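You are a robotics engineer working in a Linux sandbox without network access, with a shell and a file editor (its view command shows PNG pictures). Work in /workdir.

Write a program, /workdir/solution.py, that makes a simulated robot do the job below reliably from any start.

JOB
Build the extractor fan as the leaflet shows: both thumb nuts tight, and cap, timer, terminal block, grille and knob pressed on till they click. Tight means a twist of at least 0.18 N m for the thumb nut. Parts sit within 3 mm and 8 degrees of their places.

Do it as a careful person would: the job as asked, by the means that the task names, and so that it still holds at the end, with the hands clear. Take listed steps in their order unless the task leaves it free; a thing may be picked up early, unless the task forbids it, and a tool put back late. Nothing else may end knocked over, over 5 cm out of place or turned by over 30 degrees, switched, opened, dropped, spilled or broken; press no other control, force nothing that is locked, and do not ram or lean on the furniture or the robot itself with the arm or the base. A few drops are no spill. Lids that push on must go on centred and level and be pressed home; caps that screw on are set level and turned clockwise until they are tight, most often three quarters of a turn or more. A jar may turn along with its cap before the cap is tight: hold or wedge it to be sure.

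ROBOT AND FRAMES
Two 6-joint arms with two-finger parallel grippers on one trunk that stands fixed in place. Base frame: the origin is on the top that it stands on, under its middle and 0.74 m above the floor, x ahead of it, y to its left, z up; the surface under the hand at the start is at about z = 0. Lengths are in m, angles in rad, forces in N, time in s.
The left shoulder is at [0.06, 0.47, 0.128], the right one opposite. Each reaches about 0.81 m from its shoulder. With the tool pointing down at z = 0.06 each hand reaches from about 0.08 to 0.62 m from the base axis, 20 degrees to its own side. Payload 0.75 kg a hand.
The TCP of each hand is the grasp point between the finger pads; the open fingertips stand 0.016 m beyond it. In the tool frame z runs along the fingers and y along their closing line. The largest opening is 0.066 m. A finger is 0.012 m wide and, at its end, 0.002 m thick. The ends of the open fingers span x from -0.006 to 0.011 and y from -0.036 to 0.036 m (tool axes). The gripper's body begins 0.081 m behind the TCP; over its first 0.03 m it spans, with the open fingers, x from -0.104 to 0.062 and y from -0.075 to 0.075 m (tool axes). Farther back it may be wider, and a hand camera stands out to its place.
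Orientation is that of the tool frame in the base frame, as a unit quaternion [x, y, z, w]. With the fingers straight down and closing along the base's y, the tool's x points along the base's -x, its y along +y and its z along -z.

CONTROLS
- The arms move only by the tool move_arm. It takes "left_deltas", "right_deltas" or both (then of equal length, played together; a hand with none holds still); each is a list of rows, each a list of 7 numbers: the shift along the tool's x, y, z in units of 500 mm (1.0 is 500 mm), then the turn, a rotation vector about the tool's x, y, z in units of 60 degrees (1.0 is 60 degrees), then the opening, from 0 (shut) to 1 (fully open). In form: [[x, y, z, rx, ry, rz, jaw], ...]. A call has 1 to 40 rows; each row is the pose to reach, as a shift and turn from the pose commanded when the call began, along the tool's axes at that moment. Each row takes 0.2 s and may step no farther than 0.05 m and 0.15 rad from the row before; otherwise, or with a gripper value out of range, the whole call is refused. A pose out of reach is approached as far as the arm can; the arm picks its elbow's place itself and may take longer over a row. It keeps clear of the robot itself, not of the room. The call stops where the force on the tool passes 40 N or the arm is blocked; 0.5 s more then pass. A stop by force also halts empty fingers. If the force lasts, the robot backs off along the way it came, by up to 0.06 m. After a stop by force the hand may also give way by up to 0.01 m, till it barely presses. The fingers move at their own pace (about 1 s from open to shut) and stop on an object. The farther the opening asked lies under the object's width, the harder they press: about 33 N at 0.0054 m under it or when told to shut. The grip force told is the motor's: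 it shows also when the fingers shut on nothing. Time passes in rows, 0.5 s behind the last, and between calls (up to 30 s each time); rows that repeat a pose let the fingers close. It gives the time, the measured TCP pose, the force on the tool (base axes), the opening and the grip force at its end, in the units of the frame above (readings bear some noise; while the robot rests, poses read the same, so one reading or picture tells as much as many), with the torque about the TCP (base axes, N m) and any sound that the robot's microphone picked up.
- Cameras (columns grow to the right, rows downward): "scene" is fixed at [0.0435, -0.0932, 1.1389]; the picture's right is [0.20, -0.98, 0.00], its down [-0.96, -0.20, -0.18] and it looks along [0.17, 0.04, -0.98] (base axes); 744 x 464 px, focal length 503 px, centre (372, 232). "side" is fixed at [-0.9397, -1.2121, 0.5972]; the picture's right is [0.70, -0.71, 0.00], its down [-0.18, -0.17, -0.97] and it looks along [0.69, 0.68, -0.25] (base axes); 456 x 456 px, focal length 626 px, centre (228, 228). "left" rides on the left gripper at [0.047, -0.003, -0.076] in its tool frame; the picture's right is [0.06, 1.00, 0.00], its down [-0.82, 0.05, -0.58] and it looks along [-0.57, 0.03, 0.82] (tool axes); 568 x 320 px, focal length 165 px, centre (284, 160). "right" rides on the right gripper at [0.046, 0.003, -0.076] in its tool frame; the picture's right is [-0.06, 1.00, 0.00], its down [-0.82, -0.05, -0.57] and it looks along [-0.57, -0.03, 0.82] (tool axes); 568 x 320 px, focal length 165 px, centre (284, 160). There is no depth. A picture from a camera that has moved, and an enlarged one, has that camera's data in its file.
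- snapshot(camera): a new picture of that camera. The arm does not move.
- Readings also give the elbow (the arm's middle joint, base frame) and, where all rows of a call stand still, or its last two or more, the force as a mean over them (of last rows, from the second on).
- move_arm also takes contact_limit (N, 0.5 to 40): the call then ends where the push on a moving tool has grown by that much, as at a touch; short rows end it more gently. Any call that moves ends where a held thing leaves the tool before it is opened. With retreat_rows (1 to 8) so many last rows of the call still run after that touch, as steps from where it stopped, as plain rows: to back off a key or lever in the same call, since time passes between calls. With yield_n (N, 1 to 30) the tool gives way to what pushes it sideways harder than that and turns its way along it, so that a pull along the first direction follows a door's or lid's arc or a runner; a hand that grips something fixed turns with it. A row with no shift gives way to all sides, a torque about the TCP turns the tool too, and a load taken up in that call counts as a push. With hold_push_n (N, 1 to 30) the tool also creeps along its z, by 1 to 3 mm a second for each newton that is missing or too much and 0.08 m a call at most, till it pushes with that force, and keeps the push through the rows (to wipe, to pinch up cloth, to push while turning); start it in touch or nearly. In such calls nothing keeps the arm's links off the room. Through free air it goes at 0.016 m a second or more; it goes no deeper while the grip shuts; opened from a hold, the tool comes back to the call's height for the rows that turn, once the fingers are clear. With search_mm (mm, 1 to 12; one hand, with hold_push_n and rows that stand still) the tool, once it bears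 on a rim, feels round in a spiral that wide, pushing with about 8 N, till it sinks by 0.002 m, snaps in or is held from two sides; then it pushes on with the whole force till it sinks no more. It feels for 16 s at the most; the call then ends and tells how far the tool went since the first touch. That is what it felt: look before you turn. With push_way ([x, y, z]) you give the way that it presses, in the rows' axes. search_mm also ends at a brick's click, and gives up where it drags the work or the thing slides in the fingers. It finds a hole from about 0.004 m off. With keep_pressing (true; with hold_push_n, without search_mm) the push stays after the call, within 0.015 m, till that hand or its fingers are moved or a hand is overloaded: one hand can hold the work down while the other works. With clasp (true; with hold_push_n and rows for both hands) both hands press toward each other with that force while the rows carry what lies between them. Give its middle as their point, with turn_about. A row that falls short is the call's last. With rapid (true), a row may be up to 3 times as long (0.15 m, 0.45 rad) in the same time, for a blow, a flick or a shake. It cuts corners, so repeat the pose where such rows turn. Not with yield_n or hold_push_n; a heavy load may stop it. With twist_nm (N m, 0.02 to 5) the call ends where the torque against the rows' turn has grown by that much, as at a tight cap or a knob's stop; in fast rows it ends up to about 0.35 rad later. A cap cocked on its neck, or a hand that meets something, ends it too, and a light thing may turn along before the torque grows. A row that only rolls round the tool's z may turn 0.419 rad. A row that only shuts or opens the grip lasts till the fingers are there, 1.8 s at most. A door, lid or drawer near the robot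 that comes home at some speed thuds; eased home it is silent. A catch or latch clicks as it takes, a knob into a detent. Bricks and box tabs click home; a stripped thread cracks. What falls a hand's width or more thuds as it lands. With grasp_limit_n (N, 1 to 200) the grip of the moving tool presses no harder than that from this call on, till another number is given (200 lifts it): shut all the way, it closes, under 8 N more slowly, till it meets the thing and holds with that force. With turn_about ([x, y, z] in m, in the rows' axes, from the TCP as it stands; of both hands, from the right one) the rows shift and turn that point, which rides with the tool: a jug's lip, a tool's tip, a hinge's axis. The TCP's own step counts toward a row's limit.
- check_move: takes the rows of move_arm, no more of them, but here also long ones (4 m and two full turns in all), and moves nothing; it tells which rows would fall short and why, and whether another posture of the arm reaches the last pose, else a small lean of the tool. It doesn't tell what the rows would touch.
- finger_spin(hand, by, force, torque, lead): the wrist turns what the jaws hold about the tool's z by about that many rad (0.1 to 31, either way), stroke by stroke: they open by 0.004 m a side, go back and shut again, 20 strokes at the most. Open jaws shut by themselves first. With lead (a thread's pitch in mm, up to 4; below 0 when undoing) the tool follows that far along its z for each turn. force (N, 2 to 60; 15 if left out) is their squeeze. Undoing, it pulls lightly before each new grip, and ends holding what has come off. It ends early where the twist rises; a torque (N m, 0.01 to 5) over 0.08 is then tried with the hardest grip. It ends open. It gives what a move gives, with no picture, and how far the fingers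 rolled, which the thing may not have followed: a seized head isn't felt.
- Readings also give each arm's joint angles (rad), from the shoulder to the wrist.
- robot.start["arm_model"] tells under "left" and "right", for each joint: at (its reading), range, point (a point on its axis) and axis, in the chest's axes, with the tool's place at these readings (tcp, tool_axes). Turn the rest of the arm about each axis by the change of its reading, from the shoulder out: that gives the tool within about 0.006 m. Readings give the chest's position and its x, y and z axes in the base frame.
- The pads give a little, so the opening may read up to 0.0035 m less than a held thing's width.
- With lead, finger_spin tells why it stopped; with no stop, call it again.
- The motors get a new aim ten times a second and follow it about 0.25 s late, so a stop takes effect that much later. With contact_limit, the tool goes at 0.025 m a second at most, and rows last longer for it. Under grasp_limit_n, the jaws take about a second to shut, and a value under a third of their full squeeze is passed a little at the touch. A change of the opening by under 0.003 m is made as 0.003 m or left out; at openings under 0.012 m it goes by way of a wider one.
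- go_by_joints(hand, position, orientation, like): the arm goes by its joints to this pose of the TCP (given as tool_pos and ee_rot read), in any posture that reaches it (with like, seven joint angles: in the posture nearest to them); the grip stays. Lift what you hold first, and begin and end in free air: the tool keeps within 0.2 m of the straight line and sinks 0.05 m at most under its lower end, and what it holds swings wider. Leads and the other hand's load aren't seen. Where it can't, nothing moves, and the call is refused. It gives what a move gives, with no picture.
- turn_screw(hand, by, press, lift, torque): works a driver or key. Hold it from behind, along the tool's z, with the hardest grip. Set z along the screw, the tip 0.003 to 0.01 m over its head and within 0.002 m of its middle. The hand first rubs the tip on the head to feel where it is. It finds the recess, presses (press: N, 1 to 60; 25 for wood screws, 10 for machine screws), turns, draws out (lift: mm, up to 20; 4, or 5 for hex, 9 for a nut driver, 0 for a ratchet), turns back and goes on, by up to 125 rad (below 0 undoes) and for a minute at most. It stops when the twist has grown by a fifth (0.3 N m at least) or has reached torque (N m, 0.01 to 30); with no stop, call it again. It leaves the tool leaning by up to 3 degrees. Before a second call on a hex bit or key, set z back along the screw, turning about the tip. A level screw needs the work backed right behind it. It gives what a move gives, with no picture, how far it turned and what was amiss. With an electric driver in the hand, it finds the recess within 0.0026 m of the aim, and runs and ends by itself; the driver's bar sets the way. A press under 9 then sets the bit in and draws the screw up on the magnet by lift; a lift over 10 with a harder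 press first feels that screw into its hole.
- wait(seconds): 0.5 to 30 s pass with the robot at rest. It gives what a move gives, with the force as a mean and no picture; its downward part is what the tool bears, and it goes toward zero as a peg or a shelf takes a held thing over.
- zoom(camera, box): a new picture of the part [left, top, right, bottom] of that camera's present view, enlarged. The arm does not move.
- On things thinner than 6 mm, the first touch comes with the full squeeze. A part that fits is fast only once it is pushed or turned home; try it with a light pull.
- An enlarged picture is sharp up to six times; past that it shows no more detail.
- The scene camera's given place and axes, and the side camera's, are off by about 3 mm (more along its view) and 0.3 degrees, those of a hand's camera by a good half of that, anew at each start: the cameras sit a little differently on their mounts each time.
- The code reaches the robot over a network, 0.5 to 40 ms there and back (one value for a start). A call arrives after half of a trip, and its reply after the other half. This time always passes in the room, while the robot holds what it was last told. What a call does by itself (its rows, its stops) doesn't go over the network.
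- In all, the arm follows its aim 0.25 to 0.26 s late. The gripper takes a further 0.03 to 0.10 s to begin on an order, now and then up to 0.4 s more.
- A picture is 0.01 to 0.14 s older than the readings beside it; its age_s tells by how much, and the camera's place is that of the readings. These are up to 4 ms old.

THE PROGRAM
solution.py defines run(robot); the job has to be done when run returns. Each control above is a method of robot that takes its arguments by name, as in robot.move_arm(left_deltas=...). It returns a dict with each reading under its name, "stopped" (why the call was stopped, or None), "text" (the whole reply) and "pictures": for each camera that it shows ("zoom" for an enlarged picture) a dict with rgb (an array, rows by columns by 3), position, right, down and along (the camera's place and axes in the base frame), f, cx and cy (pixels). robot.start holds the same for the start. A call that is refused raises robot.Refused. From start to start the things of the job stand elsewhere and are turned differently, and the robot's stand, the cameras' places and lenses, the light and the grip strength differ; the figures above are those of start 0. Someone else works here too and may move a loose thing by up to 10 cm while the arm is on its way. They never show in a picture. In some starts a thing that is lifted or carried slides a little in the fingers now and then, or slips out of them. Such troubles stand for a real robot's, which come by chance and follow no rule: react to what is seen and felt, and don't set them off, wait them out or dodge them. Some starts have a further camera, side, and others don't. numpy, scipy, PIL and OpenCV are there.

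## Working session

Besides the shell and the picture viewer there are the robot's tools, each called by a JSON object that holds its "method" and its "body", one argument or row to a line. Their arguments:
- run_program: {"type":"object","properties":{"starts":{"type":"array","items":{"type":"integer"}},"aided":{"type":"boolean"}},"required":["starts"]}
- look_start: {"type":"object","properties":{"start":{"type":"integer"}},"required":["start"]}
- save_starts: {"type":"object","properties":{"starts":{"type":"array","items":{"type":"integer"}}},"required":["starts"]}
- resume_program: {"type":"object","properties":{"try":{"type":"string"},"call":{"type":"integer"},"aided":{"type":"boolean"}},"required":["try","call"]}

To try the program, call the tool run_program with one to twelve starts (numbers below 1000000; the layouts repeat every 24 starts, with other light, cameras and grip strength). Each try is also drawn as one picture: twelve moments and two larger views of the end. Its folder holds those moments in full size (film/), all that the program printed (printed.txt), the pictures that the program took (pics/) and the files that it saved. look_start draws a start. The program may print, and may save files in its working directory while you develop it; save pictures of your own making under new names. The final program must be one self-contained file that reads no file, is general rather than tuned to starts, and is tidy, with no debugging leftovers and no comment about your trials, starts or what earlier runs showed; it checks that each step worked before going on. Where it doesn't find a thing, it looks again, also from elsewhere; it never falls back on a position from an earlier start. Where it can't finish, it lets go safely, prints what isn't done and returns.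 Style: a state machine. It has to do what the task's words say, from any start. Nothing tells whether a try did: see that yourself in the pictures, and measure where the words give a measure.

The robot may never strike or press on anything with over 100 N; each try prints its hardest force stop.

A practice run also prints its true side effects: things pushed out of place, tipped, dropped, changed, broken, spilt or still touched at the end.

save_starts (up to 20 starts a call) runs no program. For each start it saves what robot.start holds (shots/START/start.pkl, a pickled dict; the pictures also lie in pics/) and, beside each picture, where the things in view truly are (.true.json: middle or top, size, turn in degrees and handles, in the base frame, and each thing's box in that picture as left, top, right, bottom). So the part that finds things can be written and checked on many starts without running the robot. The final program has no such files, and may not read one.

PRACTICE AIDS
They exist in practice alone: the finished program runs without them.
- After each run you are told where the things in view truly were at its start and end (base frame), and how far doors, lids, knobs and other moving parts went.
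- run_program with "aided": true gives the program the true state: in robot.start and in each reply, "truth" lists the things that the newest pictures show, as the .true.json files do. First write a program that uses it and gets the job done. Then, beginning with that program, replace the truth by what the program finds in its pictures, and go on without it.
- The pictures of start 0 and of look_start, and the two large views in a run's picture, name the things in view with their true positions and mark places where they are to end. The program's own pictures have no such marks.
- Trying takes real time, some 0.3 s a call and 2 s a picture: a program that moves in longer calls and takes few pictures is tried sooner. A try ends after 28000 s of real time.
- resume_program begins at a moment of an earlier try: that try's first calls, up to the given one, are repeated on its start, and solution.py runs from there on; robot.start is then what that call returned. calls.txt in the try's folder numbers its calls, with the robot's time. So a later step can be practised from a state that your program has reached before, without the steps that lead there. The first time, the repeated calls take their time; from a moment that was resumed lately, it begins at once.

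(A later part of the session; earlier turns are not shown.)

```bash
cd /workdir; cat dev/trace.py dev/dbg.py dev/st.py dev/ed.py dev/t21.py dev/show.py; ls dev
```

```text
# ---- tracing, checkpoints
import traceback, io
RESUME=None
MAXCALLS,MAXTIME,T0=1700,2400,time.time()
class Proxy:
    def __init__(self,robot,n=0): self._r=robot; self.n=n; self.start=robot.start; self.Refused=robot.Refused; self.last=robot.start
    def __getattr__(self,k):
        f=getattr(self._r,k)
        def g(**kw):
            self.n+=1
            if self.n>MAXCALLS or time.time()-T0>MAXTIME: print('CAPPED'); raise SystemExit
            r=f(**kw)
            if k not in('snapshot','zoom'):
                self.last=r
                extra=[l for l in r['text'].split('\n') if l and not l.startswith(('left_','right_','t:','chest','stops so far','left joints allow','right joints allow'))]
                if extra: print('    !',self.n,extra)
            return r
        return g
def wrap(cls,name):
    def deco(h):
        f=getattr(cls,name); setattr(cls,name,lambda *a,**k:h(f,*a,**k))
    return deco
_fit=fit; LAST=[]
def fit(views,shape,pose,*a,**k):
    r=_fit(views,shape,pose,*a,**k); LAST.append((views[0],r[0],r[1])); return r
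def pack(view):
    d={k:v for k,v in view.__dict__.items() if k!='blurs'}; d['pose']=d['pose'].copy(); d['clear']=cv2.imencode('.png',d['clear'])[1] if d['clear'].ndim==2 and d['clear'].shape[1]>1 else d['clear']; d['rgb']=None if d['rgb'] is None else cv2.imencode('.jpg',d['rgb'],[1,97])[1]; return d
def unpack(d):
    v=unview(dict(d)); v.rgb=cv2.imdecode(d['rgb'],1); v.clear=cv2.imdecode(d['clear'],0); return v
def world(J): return [(p.name,p.pose.copy() if p.known else None,'arm' if isinstance(p.host,Arm) else p.host and p.host.name) for p in J.parts+J.trays]
@wrap(Bench,'measure')
def _(f,J,arm,part,doubt,view=None):
    p0=part; part=J.face_of(part); before=part.pose.copy(); LAST.clear()
    try: f(J,arm,p0,doubt,view)
    finally:
        print('    see',len(LOG),part.name,' '.join('%.2f'%l[2] for l in LAST),mm(between(before,part.pose)))
        LOG.append(dict(tag=part.name,view=pack(LAST[0][0]),M=part.pose.copy(),before=before,world=world(J),doubt=doubt,i=J.parts.index(part)))
@wrap(Bench,'measure_load')
def _(f,J,arm,part):
    before=part.pose.copy(); LAST.clear()
    try: f(J,arm,part)
    finally:
        c=between(before,part.pose); T=arm.pose[:3,:3].T; pads=apply(arm.pose,PADS)
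        print('    load',len(LOG),part.name,'%.2f (%.2f)'%(LAST[-1][2],max(l[2] for l in LAST[:-1])),mm(np.r_[T@(apply(part.pose@inv(before),pads)-pads),T@c[3:]]))
        LOG.append(dict(tag=part.name,view=pack(LAST[0][0]),M=part.pose.copy(),before=before,world=world(J),load=arm.pose,i=J.parts.index(part)))
_rec=recognise
def recognise(view,part,spot,reach,others=()):
    r=_rec(view,part,spot,reach,others)
    if hasattr(view,'tool'):
        print('    rec',len(LOG),part.name,'%.2f'%r[0],mm(apply(r[1],part.size*UP/2)-spot),'tilt %d'%(tilt_of(r[1])/DEG)); LOG.append(dict(tag=part.name,view=pack(view),M=r[1],world=world(JOB),rec=spot))
    return r
@wrap(Bench,'take_stock')
def _(f,J,view):
    w=world(J); d=pack(view); f(J,view); w2=world(J)
    print('    stock',len(LOG),[(n,None if b is None else mm(b[:2,3]).round().tolist()) for (n,a,_),(_,b,_) in zip(w,w2) if b is None or a is not None and np.abs(a-b).max()>1e-6]); LOG.append(dict(tag='stock',view=d,world=w2,was=w))
@wrap(Arm,'calibrate')
def _(f,A,s,*a):
    r=f(A,s,*a); LOG.append(dict(tag='cal',view=pack(LAST[-1][0]),M=LAST[-1][1],score=LAST[-1][2],sight=s[-1],side=A.side))
    if len(s)>=7: print('    cal',r[1].round(1),mm(between(a[0],r[0])))
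    return r
def rel(A):
    p=JOB.part
    if p.host is A and p.on and JOB.spot is None: return mm(np.r_[(p.pose[:3,3]-apply(p.on.pose,p.seat))])
    return ''
@wrap(Arm,'settle')
def _(f,A,pose,*a):
    n=A.robot.n; f(A,pose,*a); print('    settle',A.robot.n-n,mm(between(pose,A.pose)))
@wrap(Arm,'push')
def _(f,A,d,F):
    p=A.pose; f(A,d,F); print('    push %.1f %g'%(d/MM,F),mm(between(p,A.pose)),rel(A),A.reply[A.side+'_contact_force'])
@wrap(Arm,'twist')
def _(f,A,a):
    r=f(A,a); OUT.write(' %.2f'%r); return r
@wrap(Arm,'regain_aim')
def _(f,A):
    f(A); print('    regain',((A.joints-A.aim-A.sag(A.joints))*1e3).round(1))
@wrap(Arm,'grip')
def _(f,A,o,*a):
    f(A,o,*a)
    if o==0: print('    grip',A.opening,A.reply[A.side+'_finger_force'])
def snapshot(J):
    idx=lambda x:None if x is None else x.side if isinstance(x,Arm) else J.parts.index(x)
    return dict(arms=[{k:getattr(a,k) for k in('flaws','jaw','aim','heading','astray','mount','reply','told','joints','opening','sounds','shunned')}|{'reply':{k:v for k,v in a.reply.items() if k not in('pictures','truth')},'wide':pack(a.wide)|{'rgb':None}} for a in J.arms],
      parts=[(idx(p.host),p.local,p.ruled_out,p.fast) for p in J.parts+J.trays],todo=[idx(p) for p in J.todo],cal=[a.side for a in J.calibrated],arm=J.arm.side,scene=pack(J.scene)|{'rgb':None},
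      rest={k:v for k,v in J.__dict__.items() if isinstance(v,(int,float,bool,str,np.ndarray,type(None)))})
def restore(J,S):
    get=lambda x:None if x is None else getattr(J,x) if isinstance(x,str) else J.parts[x]
    for a,d in zip(J.arms,S['arms']): a.__dict__.update(d); a.wide=unview(d['wide'])
    for p,(h,l,r,*x) in zip(J.parts+J.trays,S['parts']): p.host,p.local,p.ruled_out,p.fast=get(h),l,r,bool(x and x[0])
    J.todo=[get(i) for i in S['todo']]; J.calibrated=[get(s) for s in S['cal']]; J.arm=get(S['arm']); J.scene=unview(S['scene']); J.__dict__.update(S['rest'])
    for n in J.nuts:
        if n not in J.todo: J.merge_into_hood(n)
    if J.held_width is None: J.held_width=J.arm.opening
STATES=[]
def _state(name):
    @wrap(Job,name)
    def _(f,J):
        print('[%d] %s %s t=%d'%(J.robot.n,name,J.todo[0].name if J.todo else '',J.robot.last.get('t',0))); STATES.append((J.robot.n,name,pickle.dumps(snapshot(J))))
        return f(J)
for _n in 'survey learn_left learn_right place_plate inspect find_top plan pick relay mount steady tighten press check recover finish sweep give_up'.split():
    if hasattr(Job,_n): _state(_n)
def run(robot):
    global JOB
    try:
        if RESUME:
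            n,name,S,start=pickle.loads(RESUME); px=Proxy(robot,n); px.start=start; JOB=Job(px); restore(JOB,pickle.loads(S)); JOB.run(getattr(JOB,name))
        else:
            JOB=Job(Proxy(robot)); JOB.run(JOB.survey)
    except SystemExit: pass
    except Exception: traceback.print_exc(file=sys.stdout)
    finally:
        save(); st=dict(JOB.robot.start); st['pictures']={k:{**v,'rgb':v['rgb']*0} for k,v in st['pictures'].items()}; pickle.dump((STATES,st),open('states.pkl','wb'))
        import builtins; open('trace.txt','w').write(OUT.getvalue()); builtins.print('\n'.join(l for l in OUT.getvalue().split('\n') if not l.startswith((' ','[')) and 'in place' not in l)[-700:],'left:',[p.name for p in JOB.todo])
import sys
OUT=io.StringIO()
_print=print
def print(*a,**k): _print(*a,file=OUT)
traceback.print_exc=lambda file=None:OUT.write(traceback.format_exc()+'CRASH\n')
# ---- development helpers
import pickle,time
np.set_printoptions(precision=4,suppress=True,linewidth=200)
LOG=[]
def log(tag,view=None,**kw):
    if view is not None:
        view.blurs={}
        kw.update(view={k:(v.copy() if k=='pose' else v) for k,v in view.__dict__.items()})
    LOG.append(dict(tag=tag,**kw))
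def save(): pickle.dump(LOG,open('log.pkl','wb'))
def unview(d):
    v=View.__new__(View); v.__dict__.update(d); v.blurs={}; return v
def mm(c): return (np.asarray(c)*[1e3,1e3,1e3,57.3,57.3,57.3][:len(c)]).round(1)
def draw(view,items,scale=1.5,others=()):
    im=cv2.resize(view.rgb,None,fx=scale,fy=scale,interpolation=cv2.INTER_CUBIC)
    m=cv2.resize(view.clear,None,fx=scale,fy=scale)==0; im[m]=im[m]//2+np.array([40,0,0],np.uint8)
    for shape,M in items:
        e=Edges(view,shape,M,others,3000)
        for (u,v),k in zip(view.project(apply(M,e.points))*scale,np.isnan(e.steps[:,0])):
            cv2.circle(im,(int(u*16-8),int(v*16-8)),10,(0,255,255) if k else (255,0,255),-1,cv2.LINE_AA,4)
    return im
def true_pose(t): return upright([*t['centre'][:2],t.get('foot_top_z',[0])[0]],t.get('yaw',0)*DEG)
import sys; sys.path[:0]=['/workdir/dev']
from show import *
import solution, builtins; print=builtins.print
class R0:
    class Refused(Exception): pass
def job(run,call,state=None):
    d=sorted(glob.glob(f'/workdir/runs/{run}*'))[0]; S,st=pickle.load(open(d+'/states.pkl','rb'))
    c=[s for s in S if s[0]==call and state in(None,s[1])][0]
    r=R0(); r.start=st; r.n=0; r.last={}; J=Job(r); restore(J,pickle.loads(c[2])); solution.JOB=J; return J
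def sub(path,a,b,n=1):
    path='/workdir/'+path; s=open(path).read(); assert a in s,(path,a); open(path,'w').write(s.replace(a,b) if n==0 else s.replace(a,b,n))
def cut(path,a,b,new):
    "replace from the start of a up to the start of b"
    path='/workdir/'+path; s=open(path).read(); i=s.index(a); j=s.index(b,i+1); open(path,'w').write(s[:i]+new+s[j:])
# finder on the saved starts
import sys,json,time; sys.path[:0]=['/workdir/dev']
from core import *
class R0:
    class Refused(Exception): pass
NAMES={'back plate':'fan back plate','motor':'fan motor','cap':'spinner cap','timer':'timer module','hood':'fan hood','knob':'timer knob','grille':'round grille','green tray':'green parts tray','blue tray':'blue parts tray'}
import core
_s=core.search; SC={}
def search(view,part,*a,**k):
    r=_s(view,part,*a,**k); SC[id(part)]=r; return r
core.search=search
for s in map(int,sys.argv[1:]):
    r=R0(); r.start=pickle.load(open(f'/workdir/shots/{s}/start.pkl','rb')); B=Bench(r); t0=time.time()
    T=json.load(open(f'/workdir/shots/{s}/pics/000_scene.true.json')); T=T if isinstance(T,list) else T['things']
    B.take_stock(B.scene); out=f'{s:2d} {time.time()-t0:.0f}s'
    for p in B.parts+B.trays:
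        tt=[t for t in T if t['name']==NAMES.get(p.name,p.name)]
        if not tt: out+=f' {p.name[:4]}:-'; continue
        def err(pose): return min(norm(apply(pose,p.size*UP/2)[:2]-t['centre'][:2]) for t in tt)
        good=max([sc for sc,pose in SC.get(id(p),[]) if err(pose)<.018],default=0); bad=max([sc for sc,pose in SC.get(id(p),[]) if err(pose)>=.018],default=0)
        out+=f" {p.name[:4]}:{good*100:.0f}"+(f'/{bad*100:.0f}' if bad>.08 else '')+('' if p.known and err(p.pose)<.018 else '!!')
    print(out,flush=True)
# show.py run idx... : overlay pictures of log entries -> pics/show.png
import sys,glob,pickle
sys.path[:0]=['/workdir','/workdir/dev']
from solution import *
from mont import mont
def load(run):
    d=sorted(glob.glob(f'/workdir/runs/{run}*'))[0]; return pickle.load(open(d+'/log.pkl','rb'))
P=fan_parts()+trays()
def items(e):
    if e['tag']=='stock': return [(p.shape,w[1]) for p,w in zip(P,e['world']) if w[1] is not None]
    if e['tag']=='cal': return [(P[0].shape,e['M'])]
    return [(next(p for p in P if p.name==e['tag']).shape,e['M'])]
if __name__=='__main__':
    L=load(sys.argv[1]); ims=[];lab=[]
    raw='-r' in sys.argv; idx=[int(a) for a in sys.argv[2:] if a[0]!='-']
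    for i in idx:
        e=L[i]; v=unpack(e['view']); sc=1.4 if len(idx)*(1+raw)>1 else 2
        if raw: ims.append(cv2.resize(v.rgb,None,fx=sc,fy=sc,interpolation=cv2.INTER_CUBIC)); lab.append(f"{i} {e['tag']}")
        ims.append(draw(v,items(e),sc)); lab.append(f"{i} {e['tag']}")
    mont(ims,'/workdir/pics/show.png',min(2,len(ims)),lab)
ba.py
ba2.py
core.py
dbg.py
e1.py
e2.py
e3.py
e4.py
e5.py
e6.py
e7.py
ed.py
geo.py
lib0.py
mont.py
ortho.py
plt.py
show.py
show2.py
st.py
t1.py
t10.py
t11.py
t12.py
t13.py
t14.py
t15.py
t16.py
t17.py
t18.py
t19.py
t2.py
t20.py
t21.py
t3.py
t4.py
t5.py
t6.py
t7.py
t8.py
t9.py
trace.py
truth.py
vis0.py
```

View /workdir/start0/pics/000_scene.png

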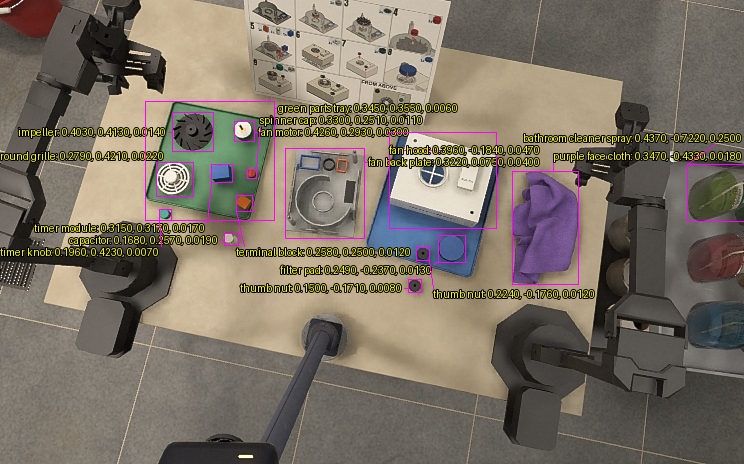

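```bash
cd /workdir; ls runs | tail -12; for s in 1 2 3 4 5 6; do echo == $s; grep -v '^    \|^ ' runs/028_start$s/trace.txt | head -70 | cut -c1-90 | paste -sd'|' | cut -c1-1800; done
```

```text
022_start0
023_start0
024_start0
025_start0
026_start0
027_start0
028_start1
028_start2
028_start3
028_start4
028_start5
028_start6
== 1
[0] survey back plate t=0|[2] learn_left back plate t=1|[21] survey back plate t=52|[22] place_plate back plate t=52|back plate: in place|[42] survey motor t=83|[45] learn_right motor t=90|[63] survey motor t=128|[65] inspect motor t=133|[67] plan motor t=136|[67] pick motor t=136|[75] mount motor t=148|[88] check motor t=165|motor: in place|[90] survey impeller t=165|[93] inspect impeller t=171|[95] plan impeller t=174|[95] pick impeller t=174|[103] mount impeller t=185|[119] check impeller t=207|impeller: in place|[121] survey cap t=207|[123] inspect cap t=212|[125] plan cap t=215|[125] pick cap t=215|[133] mount cap t=227|[149] check cap t=248|cap: in place|[151] survey terminal block t=248|[153] inspect terminal block t=253|[155] find_top terminal block t=258|[157] plan terminal block t=262|[157] pick terminal block t=262|[168] relay terminal block t=282|[179] inspect terminal block t=296|[181] find_top terminal block t=299|[183] plan terminal block t=303|[183] pick terminal block t=303|[191] relay terminal block t=316|[202] inspect terminal block t=329|[204] find_top terminal block t=332|[206] plan terminal block t=336|[206] pick terminal block t=336|[214] relay terminal block t=348|[225] inspect terminal block t=361|[227] find_top terminal block t=364|[229] plan terminal block t=368|[229] pick terminal block t=368|[237] relay terminal block t=380|[248] inspect terminal block t=394|[250] find_top terminal block t=397|[252] plan terminal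 block t=400|[252] pick terminal block t=400|[260] relay terminal block t=413|[271] inspect terminal block t=426|[273] find_top terminal block t=430|[275] plan terminal block t=434|[275] pick terminal block t=434|[286] relay terminal block t=450|[297] inspect terminal block t=464|[299] find_top terminal block t=467|[301] plan termina
== 2
[0] survey back plate t=0|[2] learn_left back plate t=2|[21] survey back plate t=56|[22] place_plate back plate t=56|back plate: it is not in the fingers as it was|[30] recover back plate t=77|back plate: stopped in row 3 (left hand): the force on the tool passed its limit at 46 N (|[37] recover back plate t=87|[49] survey back plate t=105|[51] place_plate back plate t=110|back plate: in place|[73] survey motor t=142|[76] learn_right motor t=148|[94] survey motor t=186|[96] inspect motor t=191|[98] plan motor t=194|[98] pick motor t=194|[107] mount motor t=207|[122] check motor t=226|motor: in place|[124] survey impeller t=226|[126] inspect impeller t=232|impeller: it is not where it was seen|[128] recover impeller t=234|[128] survey impeller t=234|impeller: it is not in sight|[130] recover impeller t=237|[130] survey impeller t=237|impeller: it is not in sight|[131] recover impeller t=237|[131] survey impeller t=237|impeller: it is not in sight|[132] recover impeller t=237|[132] survey impeller t=237|impeller: it is not in sight|[133] recover impeller t=237|[133] survey impeller t=237|impeller: it is not in sight|[134] recover impeller t=237|[134] survey impeller t=237|impeller: it is not in sight|[135] give_up impeller t=237|[135] finish impeller t=237|Not done: impeller, cap, terminal block, capacitor, timer, hood, thumb nut, thumb nut, fil
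== 3
[0] survey back plate t=0|[2] learn_left back plate t=2|[21] survey back plate t=53|[22] place_plate back plate t=53|back plate: in place|[44] survey motor t=91|[47] learn_right motor t=98|[65] survey motor t=135|[67] inspect motor t=140|[69] plan motor t=143|[69] pick motor t=143|[77] mount motor t=155|[103] check motor t=184|motor: in place|[105] survey impeller t=184|[108] inspect impeller t=190|[110] plan impeller t=192|[110] pick impeller t=192|[118] mount impeller t=203|[137] check impeller t=229|impeller: in place|[139] survey cap t=229|[141] inspect cap t=234|[143] plan cap t=237|[143] pick cap t=237|[151] mount cap t=249|[168] check cap t=269|cap: in place|[170] survey terminal block t=269|[172] inspect terminal block t=274|[174] find_top terminal block t=279|[176] plan terminal block t=285|[176] pick terminal block t=285|[184] relay terminal block t=297|[196] inspect terminal block t=314|[201] find_top terminal block t=330|[202] plan terminal block t=330|[202] pick terminal block t=330|[214] mount terminal block t=351|[232] check terminal block t=375|terminal block: in place|[234] survey capacitor t=375|[237] inspect capacitor t=381|[239] plan capacitor t=386|[239] pick capacitor t=386|[247] mount capacitor t=397|[260] check capacitor t=414|capacitor: in place|[262] survey timer t=414|[264] inspect timer t=419|[266] find_top timer t=423|[269] plan timer t=430|[269] pick timer t=430|[279] relay timer t=448|[291] inspect timer t=466|[294] find_top timer t=473|[295] plan timer t=473|[295] pick timer t=473|[304] mount timer t=484|[347] check timer t=533|timer: in place|[349] survey hood t=533|[352] inspect hood t=539|[354] plan hood t=542|[354] pick hood t=542|[364] mount hood t=560|[391] check hood t=595|hood: in place|[392] survey thumb nut t=595|[396] inspect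 t
== 4
[0] survey back plate t=0|[2] learn_left back plate t=2|[21] survey back plate t=54|[22] place_plate back plate t=54|back plate: in place|[43] survey motor t=92|[46] learn_right motor t=98|[64] survey motor t=135|[66] inspect motor t=140|[68] plan motor t=144|[68] pick motor t=144|[79] mount motor t=158|[117] check motor t=200|motor: in place|[119] survey impeller t=200|[122] inspect impeller t=206|[124] plan impeller t=208|[124] pick impeller t=208|[132] mount impeller t=220|[148] check impeller t=243|impeller: in place|[150] survey cap t=243|[153] inspect cap t=248|[155] plan cap t=252|[155] pick cap t=252|[163] mount cap t=263|[179] check cap t=282|cap: in place|[181] survey terminal block t=282|[183] inspect terminal block t=287|[185] find_top terminal block t=291|[187] plan terminal block t=296|[187] pick terminal block t=296|terminal block: the terminal block is not where it was|[191] recover terminal block t=309|[191] survey terminal block t=309|[194] inspect terminal block t=316|[196] find_top terminal block t=319|[198] plan terminal block t=325|[198] pick terminal block t=325|[206] relay terminal block t=338|[217] inspect terminal block t=353|[219] find_top terminal block t=356|[221] plan terminal block t=360|[221] pick terminal block t=360|[229] relay terminal block t=376|[240] inspect terminal block t=389|[242] find_top terminal block t=392|[244] plan terminal block t=396|[244] pick terminal block t=396|[252] relay terminal block t=415|[263] inspect terminal block t=428|[265] find_top terminal block t=431|[267] plan terminal block t=435|[267] pick terminal block t=435|[275] relay terminal block t=449|[287] inspect terminal block t=463|[289] find_top terminal block t=466|[291] plan terminal block t=470|[291] pick terminal block t=470|[299] relay terminal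 block
== 5
[0] survey back plate t=0|[2] learn_left back plate t=2|[21] survey back plate t=55|[22] place_plate back plate t=55|back plate: in place|[44] survey motor t=97|[47] learn_right motor t=103|[65] survey motor t=141|[67] inspect motor t=146|[69] plan motor t=149|[69] pick motor t=149|[80] mount motor t=164|[93] check motor t=181|motor: in place|[95] survey impeller t=181|[98] inspect impeller t=187|[100] plan impeller t=190|[100] pick impeller t=190|[108] mount impeller t=201|[123] check impeller t=222|impeller: in place|[125] survey cap t=222|[128] inspect cap t=228|[130] plan cap t=232|[130] pick cap t=232|[138] mount cap t=243|[154] check cap t=262|cap: in place|[156] survey terminal block t=262|[159] inspect terminal block t=268|[161] find_top terminal block t=273|[163] plan terminal block t=278|[163] pick terminal block t=278|[171] relay terminal block t=291|[183] inspect terminal block t=309|[186] find_top terminal block t=318|[187] plan terminal block t=318|[187] pick terminal block t=318|[195] mount terminal block t=330|[222] check terminal block t=362|terminal block: in place|[224] survey capacitor t=362|[227] inspect capacitor t=368|capacitor: it is not where it was seen|[229] recover capacitor t=372|[229] survey capacitor t=372|[231] inspect capacitor t=376|capacitor: it is not where it was seen|[233] recover capacitor t=380|[233] survey capacitor t=380|[235] inspect capacitor t=384|capacitor: it is not where it was seen|[237] recover capacitor t=389|[237] survey capacitor t=389|capacitor: it is not in sight|[239] recover capacitor t=394|[239] survey capacitor t=394|capacitor: it is not in sight|[240] recover capacitor t=394|[240] survey capacitor t=394|capacitor: it is not in sight|[241] recover capacitor t=394|[241] survey capacitor t=394|capacitor: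 it is not
== 6
[0] survey back plate t=0|[2] learn_left back plate t=2|[21] survey back plate t=56|[22] place_plate back plate t=56|back plate: in place|[43] survey motor t=97|[46] learn_right motor t=104|[64] survey motor t=141|[67] inspect motor t=147|[69] plan motor t=150|[69] pick motor t=150|[79] mount motor t=163|[95] check motor t=183|motor: in place|[97] survey impeller t=183|[99] inspect impeller t=188|[101] plan impeller t=190|[101] pick impeller t=190|[109] mount impeller t=201|[122] check impeller t=221|impeller: in place|[124] survey cap t=221|[126] inspect cap t=225|[128] plan cap t=229|[128] pick cap t=229|[137] mount cap t=241|[151] check cap t=258|cap: in place|[153] survey terminal block t=258|[155] inspect terminal block t=263|[157] find_top terminal block t=267|[160] plan terminal block t=277|[160] pick terminal block t=277|[171] relay terminal block t=296|[183] inspect terminal block t=315|[186] find_top terminal block t=323|[187] plan terminal block t=323|[187] pick terminal block t=323|[196] mount terminal block t=337|[213] check terminal block t=358|terminal block: in place|[215] survey capacitor t=358|[218] inspect capacitor t=364|capacitor: it is not where it was seen|[220] recover capacitor t=368|[220] survey capacitor t=368|capacitor: it is not in sight|[222] recover capacitor t=371|[222] survey capacitor t=371|capacitor: it is not in sight|[223] recover capacitor t=371|[223] survey capacitor t=371|[224] inspect capacitor t=371|capacitor: it is not where it was seen|[227] recover capacitor t=378|[227] survey capacitor t=378|capacitor: it is not in sight|[230] recover capacitor t=384|[230] survey capacitor t=384|capacitor: it is not in sight|[231] recover capacitor t=384|[231] survey capacitor t=384|capacitor: it is not in sight|[232] give_up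 capacitor t=384
```

```bash
cd /workdir; sed -n '/\[392\]/,$p' runs/028_start3/trace.txt | cut -c1-170 | head -130
```

```text
[392] survey thumb nut t=595
    stock 117 []
[396] inspect thumb nut t=606
    rec 118 thumb nut 0.45 [-0.2 -0.   8.2] tilt 0
[399] plan thumb nut t=612
[399] pick thumb nut t=612
    see 119 thumb nut 0.47 [ 0.5 -0.1 -0.7 -0.  -0.   0. ]
    settle 6 [ 0.1  0.4 -3.6  0.1 -0.1 -0.3]
    grip 0.0252 33.1
    load 120 thumb nut 0.59 (0.59) [-0.2 -0.3 -0.7 -0.  -0.  -0. ]
[413] mount thumb nut t=637
    load 121 thumb nut 0.60 (0.60) [-0.7  0.5  0.6  0.   0.1 -0. ]
    see 122 hood 0.68 [ 0.2  0.4  0.5  0.  -0.2  0. ]
    see 123 hood 0.61 [ 0.3  0.1  0.  -0.   0.   0. ]
    load 124 thumb nut 0.62 (0.62) [ 0.7 -0.2 -0.3 -0.1 -0.   0. ]
    settle 5 [ 0.8 -1.6  0.3 -0.7 -0.2 -0.1]
    push 4.8 2 [-0.9  1.9 -4.6  0.2  0.1 -0. ] [-0.1  0.2 10.2] [1.4, -1.5, 5.7]
    push 4.7 2 [-0.1 -0.4 -5.4  0.1 -0.1  0.1] [-0.2 -0.2  4.8] [0.5, 1.1, 10.8]
[430] check thumb nut t=664
    see 125 hood 0.61 [-0.4  0.5  0.  -0.   0.  -0.2]
    see 126 thumb nut 0.50 [ 0.3 -0.6  0.3  0.1 -0.2  0. ]
[432] steady thumb nut t=664
    settle 3 [-0.5  0.2 -0.  -0.2 -0.  -0.2]
    push 5.0 6 [ 0.3  0.6 -3.6  0.5  0.5 -0.2]  [0.5, -1.2, 11.3]
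[438] tighten thumb nut t=676
    see 127 hood 0.73 [-0.6 -0.1 -0.4  0.   0.   0. ]
    see 128 thumb nut 0.45 0.44 [ 0.3  0.3  0.5  0.1 -0.   0.1]
    settle 5 [ 0.3 -0.1 -0.9 -0.1 -0.1 -0.2]
    grip 0.0258 32.6
 -0.01 0.04 0.01    see 129 hood 0.73 [ 0.1  0.6 -0.   0.   0.  -0. ]
    see 130 thumb nut 0.49 [-0.  -0.1 -0.9  0.   0.   0.1]
    settle 6 [-1.2  0.8 -0.1  0.3  0.1  0.4]
    grip 0.0252 33.4
 0.04 0.09 0.01    see 131 hood 0.71 [-0.1  0.   0.1  0.   0.  -0. ]
    see 132 thumb nut 0.43 0.43 [-0.1  0.1 -1.1  0.   0.   0.1]
    settle 6 [-1.2 -0.9 -0.1 -0.3  0.   0.2]
    grip 0.0256 32.5
 0.04 0.05 0.05    see 133 hood 0.73 [ 0.   0.4 -0.3  0.   0.  -0.3]
    see 134 thumb nut 0.47 [-0.1  0.  -0.9  0.   0.   0.1]
    settle 3 [-0.  -0.5 -1.1 -0.3 -0.2 -0.3]
    grip 0.0258 32.6
 -0.01 0.00 0.05    see 135 hood 0.71 [ 0.1  0.7  0.1  0.   0.  -0.1]
    see 136 thumb nut 0.43 0.43 [-0.   0.  -0.8  0.   0.   0.1]
    settle 6 [ 0.1 -0.4  0.1 -0.  -0.  -0.2]
    grip 0.0252 32.9
 0.03 0.04 0.05 0.06 0.02 0.04 0.05    see 137 hood 0.70 [-0.2  0.4  0.1  0.   0.  -0.1]
    see 138 thumb nut 0.45 [-0. -0. -1.  0. -0.  0.]
    settle 6 [-0.1 -0.   1.  -0.1  0.1 -0.3]
    grip 0.0258 32.8
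 0.07 0.07 0.07 0.02 0.10 0.04 -0.04 -0.00    see 139 hood 0.71 [ 0.  -0.4 -0.   0.   0.   0. ]
    see 140 thumb nut 0.46 [-0.   0.  -0.9  0.   0.   0. ]
    settle 4 [-0.1 -0.  -0.1 -0.1 -0.1 -0.1]
    grip 0.0254 32.8
 0.07 0.03 0.07 -0.04 0.02 0.11 0.17    see 141 hood 0.73 [ 0.2  1.9 -0.1  0.   0.  -0.7]
    see 142 thumb nut 0.47 [ 0.  -0.  -0.7  0.   0.   0. ]
    settle 5 [-0.1  0.4 -0.9 -0.1  0.1 -0.1]
    grip 0.0256 33.5
 0.24 0.33 0.29[594] check thumb nut t=974
    see 143 hood 0.56 [ 0.1  0.4  0.5 -0.1 -0.  -0. ]
    see 144 thumb nut 0.45 [ 0.1 -0.  -0.6  0.3  0.3  0. ]
thumb nut: in place
[596] survey thumb nut t=974
    stock 145 [('thumb nut', None)]
[601] inspect thumb nut t=987
    rec 146 thumb nut 0.43 [-0.7 -0.7  8.3] tilt 0
[603] plan thumb nut t=992
[603] pick thumb nut t=992
    see 147 thumb nut 0.57 [ 1.   0.3  0.2  0.  -0.   0. ]
    settle 3 [ 0.2 -0.   2.1  0.3 -0.1 -0.2]
    grip 0.0258 33.2
    load 148 thumb nut 0.59 (0.67) [-1.   0.8  1.4  0.1 -1.1 -0. ]
[613] relay thumb nut t=1015
    load 149 thumb nut 0.70 (0.70) [-0.1  0.2  0.7  0.   0.  -0. ]
    load 150 thumb nut 0.73 (0.73) [ 0.2  0.1 -0.2  0.   0.1 -0. ]
    settle 3 [-0.4  0.1 -0.1 -0.1 -0.1 -0.2]
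    push 1.9 1.5 [ 0.1  1.  -2.3  0.1  0.1  0.1]  [-0.7, -2.1, 7.1]
[624] inspect thumb nut t=1030
    rec 151 thumb nut 0.43 [-0.9  0.8  8.2] tilt 0
[626] plan thumb nut t=1034
[626] pick thumb nut t=1034
    see 152 thumb nut 0.54 [ 0.   0.2 -0.2 -0.  -0.  -0. ]
    settle 3 [ 0.3  0.6 -0.6 -0.1 -0.2  0.5]
    grip 0.0258 33.2
    load 153 thumb nut 0.61 (0.63) [ 0.2  1.   0.1  0.  -0.1 -0. ]
[634] mount thumb nut t=1044
    load 154 thumb nut 0.41 (0.43) [-0.7 -0.3  0.2 -0.  -0.   0. ]
    see 155 hood 0.93 [ 0.2 -0.4  0.5 -0.  -0.  -0.1]
    see 156 hood 0.93 [-0.   0.1 -0.3 -0.   0.  -0. ]
    load 157 thumb nut 0.39 (0.40) [ 0.6 -0.   0.1  0.   0.1 -0. ]
    settle 3 [-0.3 -0.4  2.6 -0.3 -0.1 -0.2]
    push 7.1 2 [  0.5   1.1 -11.9   0.3   0.   -0.1] [0.3 0.7 5.2] [-5.7, 9.0, -0.8]
    push 0.0 2 [ 0.  -0.1 -0.  -0.  -0.   0. ] [0.3 0.6 5.2] [1.8, -2.7, 6.5]
[648] check thumb nut t=1061
    see 158 hood 0.85 [-0.1  0.6  0.2 -0.  -0.   0.2]
    see 159 thumb nut 0.54 [ 0.4 -0.8  0.1 -0.4 -0.  -0.1]
[650] steady thumb nut t=1061
    settle 3 [-0.   0.4  0.6 -0.1 -0.2  0.3]
    push 5.0 6 [-0.6 -0.  -4.9  0.1 -0.3 -0.1]  [-0.9, -0.3, 6.9]
[656] tighten thumb nut t=1073
    see 160 hood 0.68 [-0.4 -0.4  0.2 -0.1 -0.   0.1]
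    see 161 thumb nut 0.41 0.41 [-0.1  0.1 -0.2  0.   0.   0. ]
    settle 3 [-0.2  0.2 -2.   0.   0.2  0.2]
    grip 0.0252 32.7
 0.07 0.02 0.04    see 162 hood 0.68 [ 0.3  1.2 -0.2 -0.  -0.   1. ]
    see 163 thumb nut 0.41 0.41 [ 0.1  0.  -1.   0.  -0.   0. ]
    settle 6 [ 0.7 -0.4 -1.4 -0.1 -0.1  0.2]
    grip 0.0258 32.8
 0.06 0.05 0.01    see 164 hood 0.69 [ 0.4 -0.2  0.1 -0.  -0.   0. ]
    see 165 thumb nut 0.42 0.42 [ 0.1 -0.1 -0.9  0.   0.   0. ]
    settle 6 [-0.8  1.3  0.1  0.4  0.1  0.2]
    grip 0.0256 32.8
 0.04 0.07 0.05    see 166 hood 0.69 [-0.2  0.5  0.  -0.  -0.   0.3]
    see 167 thumb nut 0.41 0.41 [-0.1  0.1 -1.   0.   0.   0. ]
    settle 6 [ 1.5 -1.3  2.2 -0.4 -0.1 -0.2]
    grip 0.0254 32.8
 0.10 0.02 0.03    see 168 hood 0.69 [ 0.5 -0.6 -0.1 -0.   0.  -0.3]
    see 169 thumb nut 0.38 0.38 [ 0.   0.1 -0.8  0.  -0.   0. ]
    settle 6 [-0.6  1.1 -3.6  0.1  0.  -0.4]
    grip 0.0254 32.8
 0.05 0.07 0.02 0.04 0.02 0.06 0.07    see 170 hood 0.70 [-0.6  1.3 -0.1  0.  -0.   0.7]
    see 171 thumb nut 0.40 0.40 [-0.  -0.  -0.9  0.   0.   0. ]
    settle 6 [-0.5  0.5 -0.   0.   0.1  0. ]
    grip 0.0258 32.8
 0.05 0.02 0.06 -0.01 0.03 0.03 0.08    see 172 hood 0.69 [ 0.1  0.2  0.2 -0.   0.   0.1]
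    see 173 thumb nut 0.42 0.42 [-0.1  0.  -0.8  0.   0.   0. ]
    settle 6 [ 0.8 -0.4 -0.6  0.  -0.5 -0.2]
    grip 0.0252 32.7
 0.05 0.04 0.05 0.07 0.09 0.16 0.21    see 174 hood 0.69 [-0.2  0.4 -0.1  0.  -0.   0.2]
    see 175 thumb nut 0.41 0.41 [ 0.1 -0.1 -0.5  0.   0.   0. ]
    settle 6 [ 1.7 -2.7  2.3 -0.7 -0.4  0.2]
```

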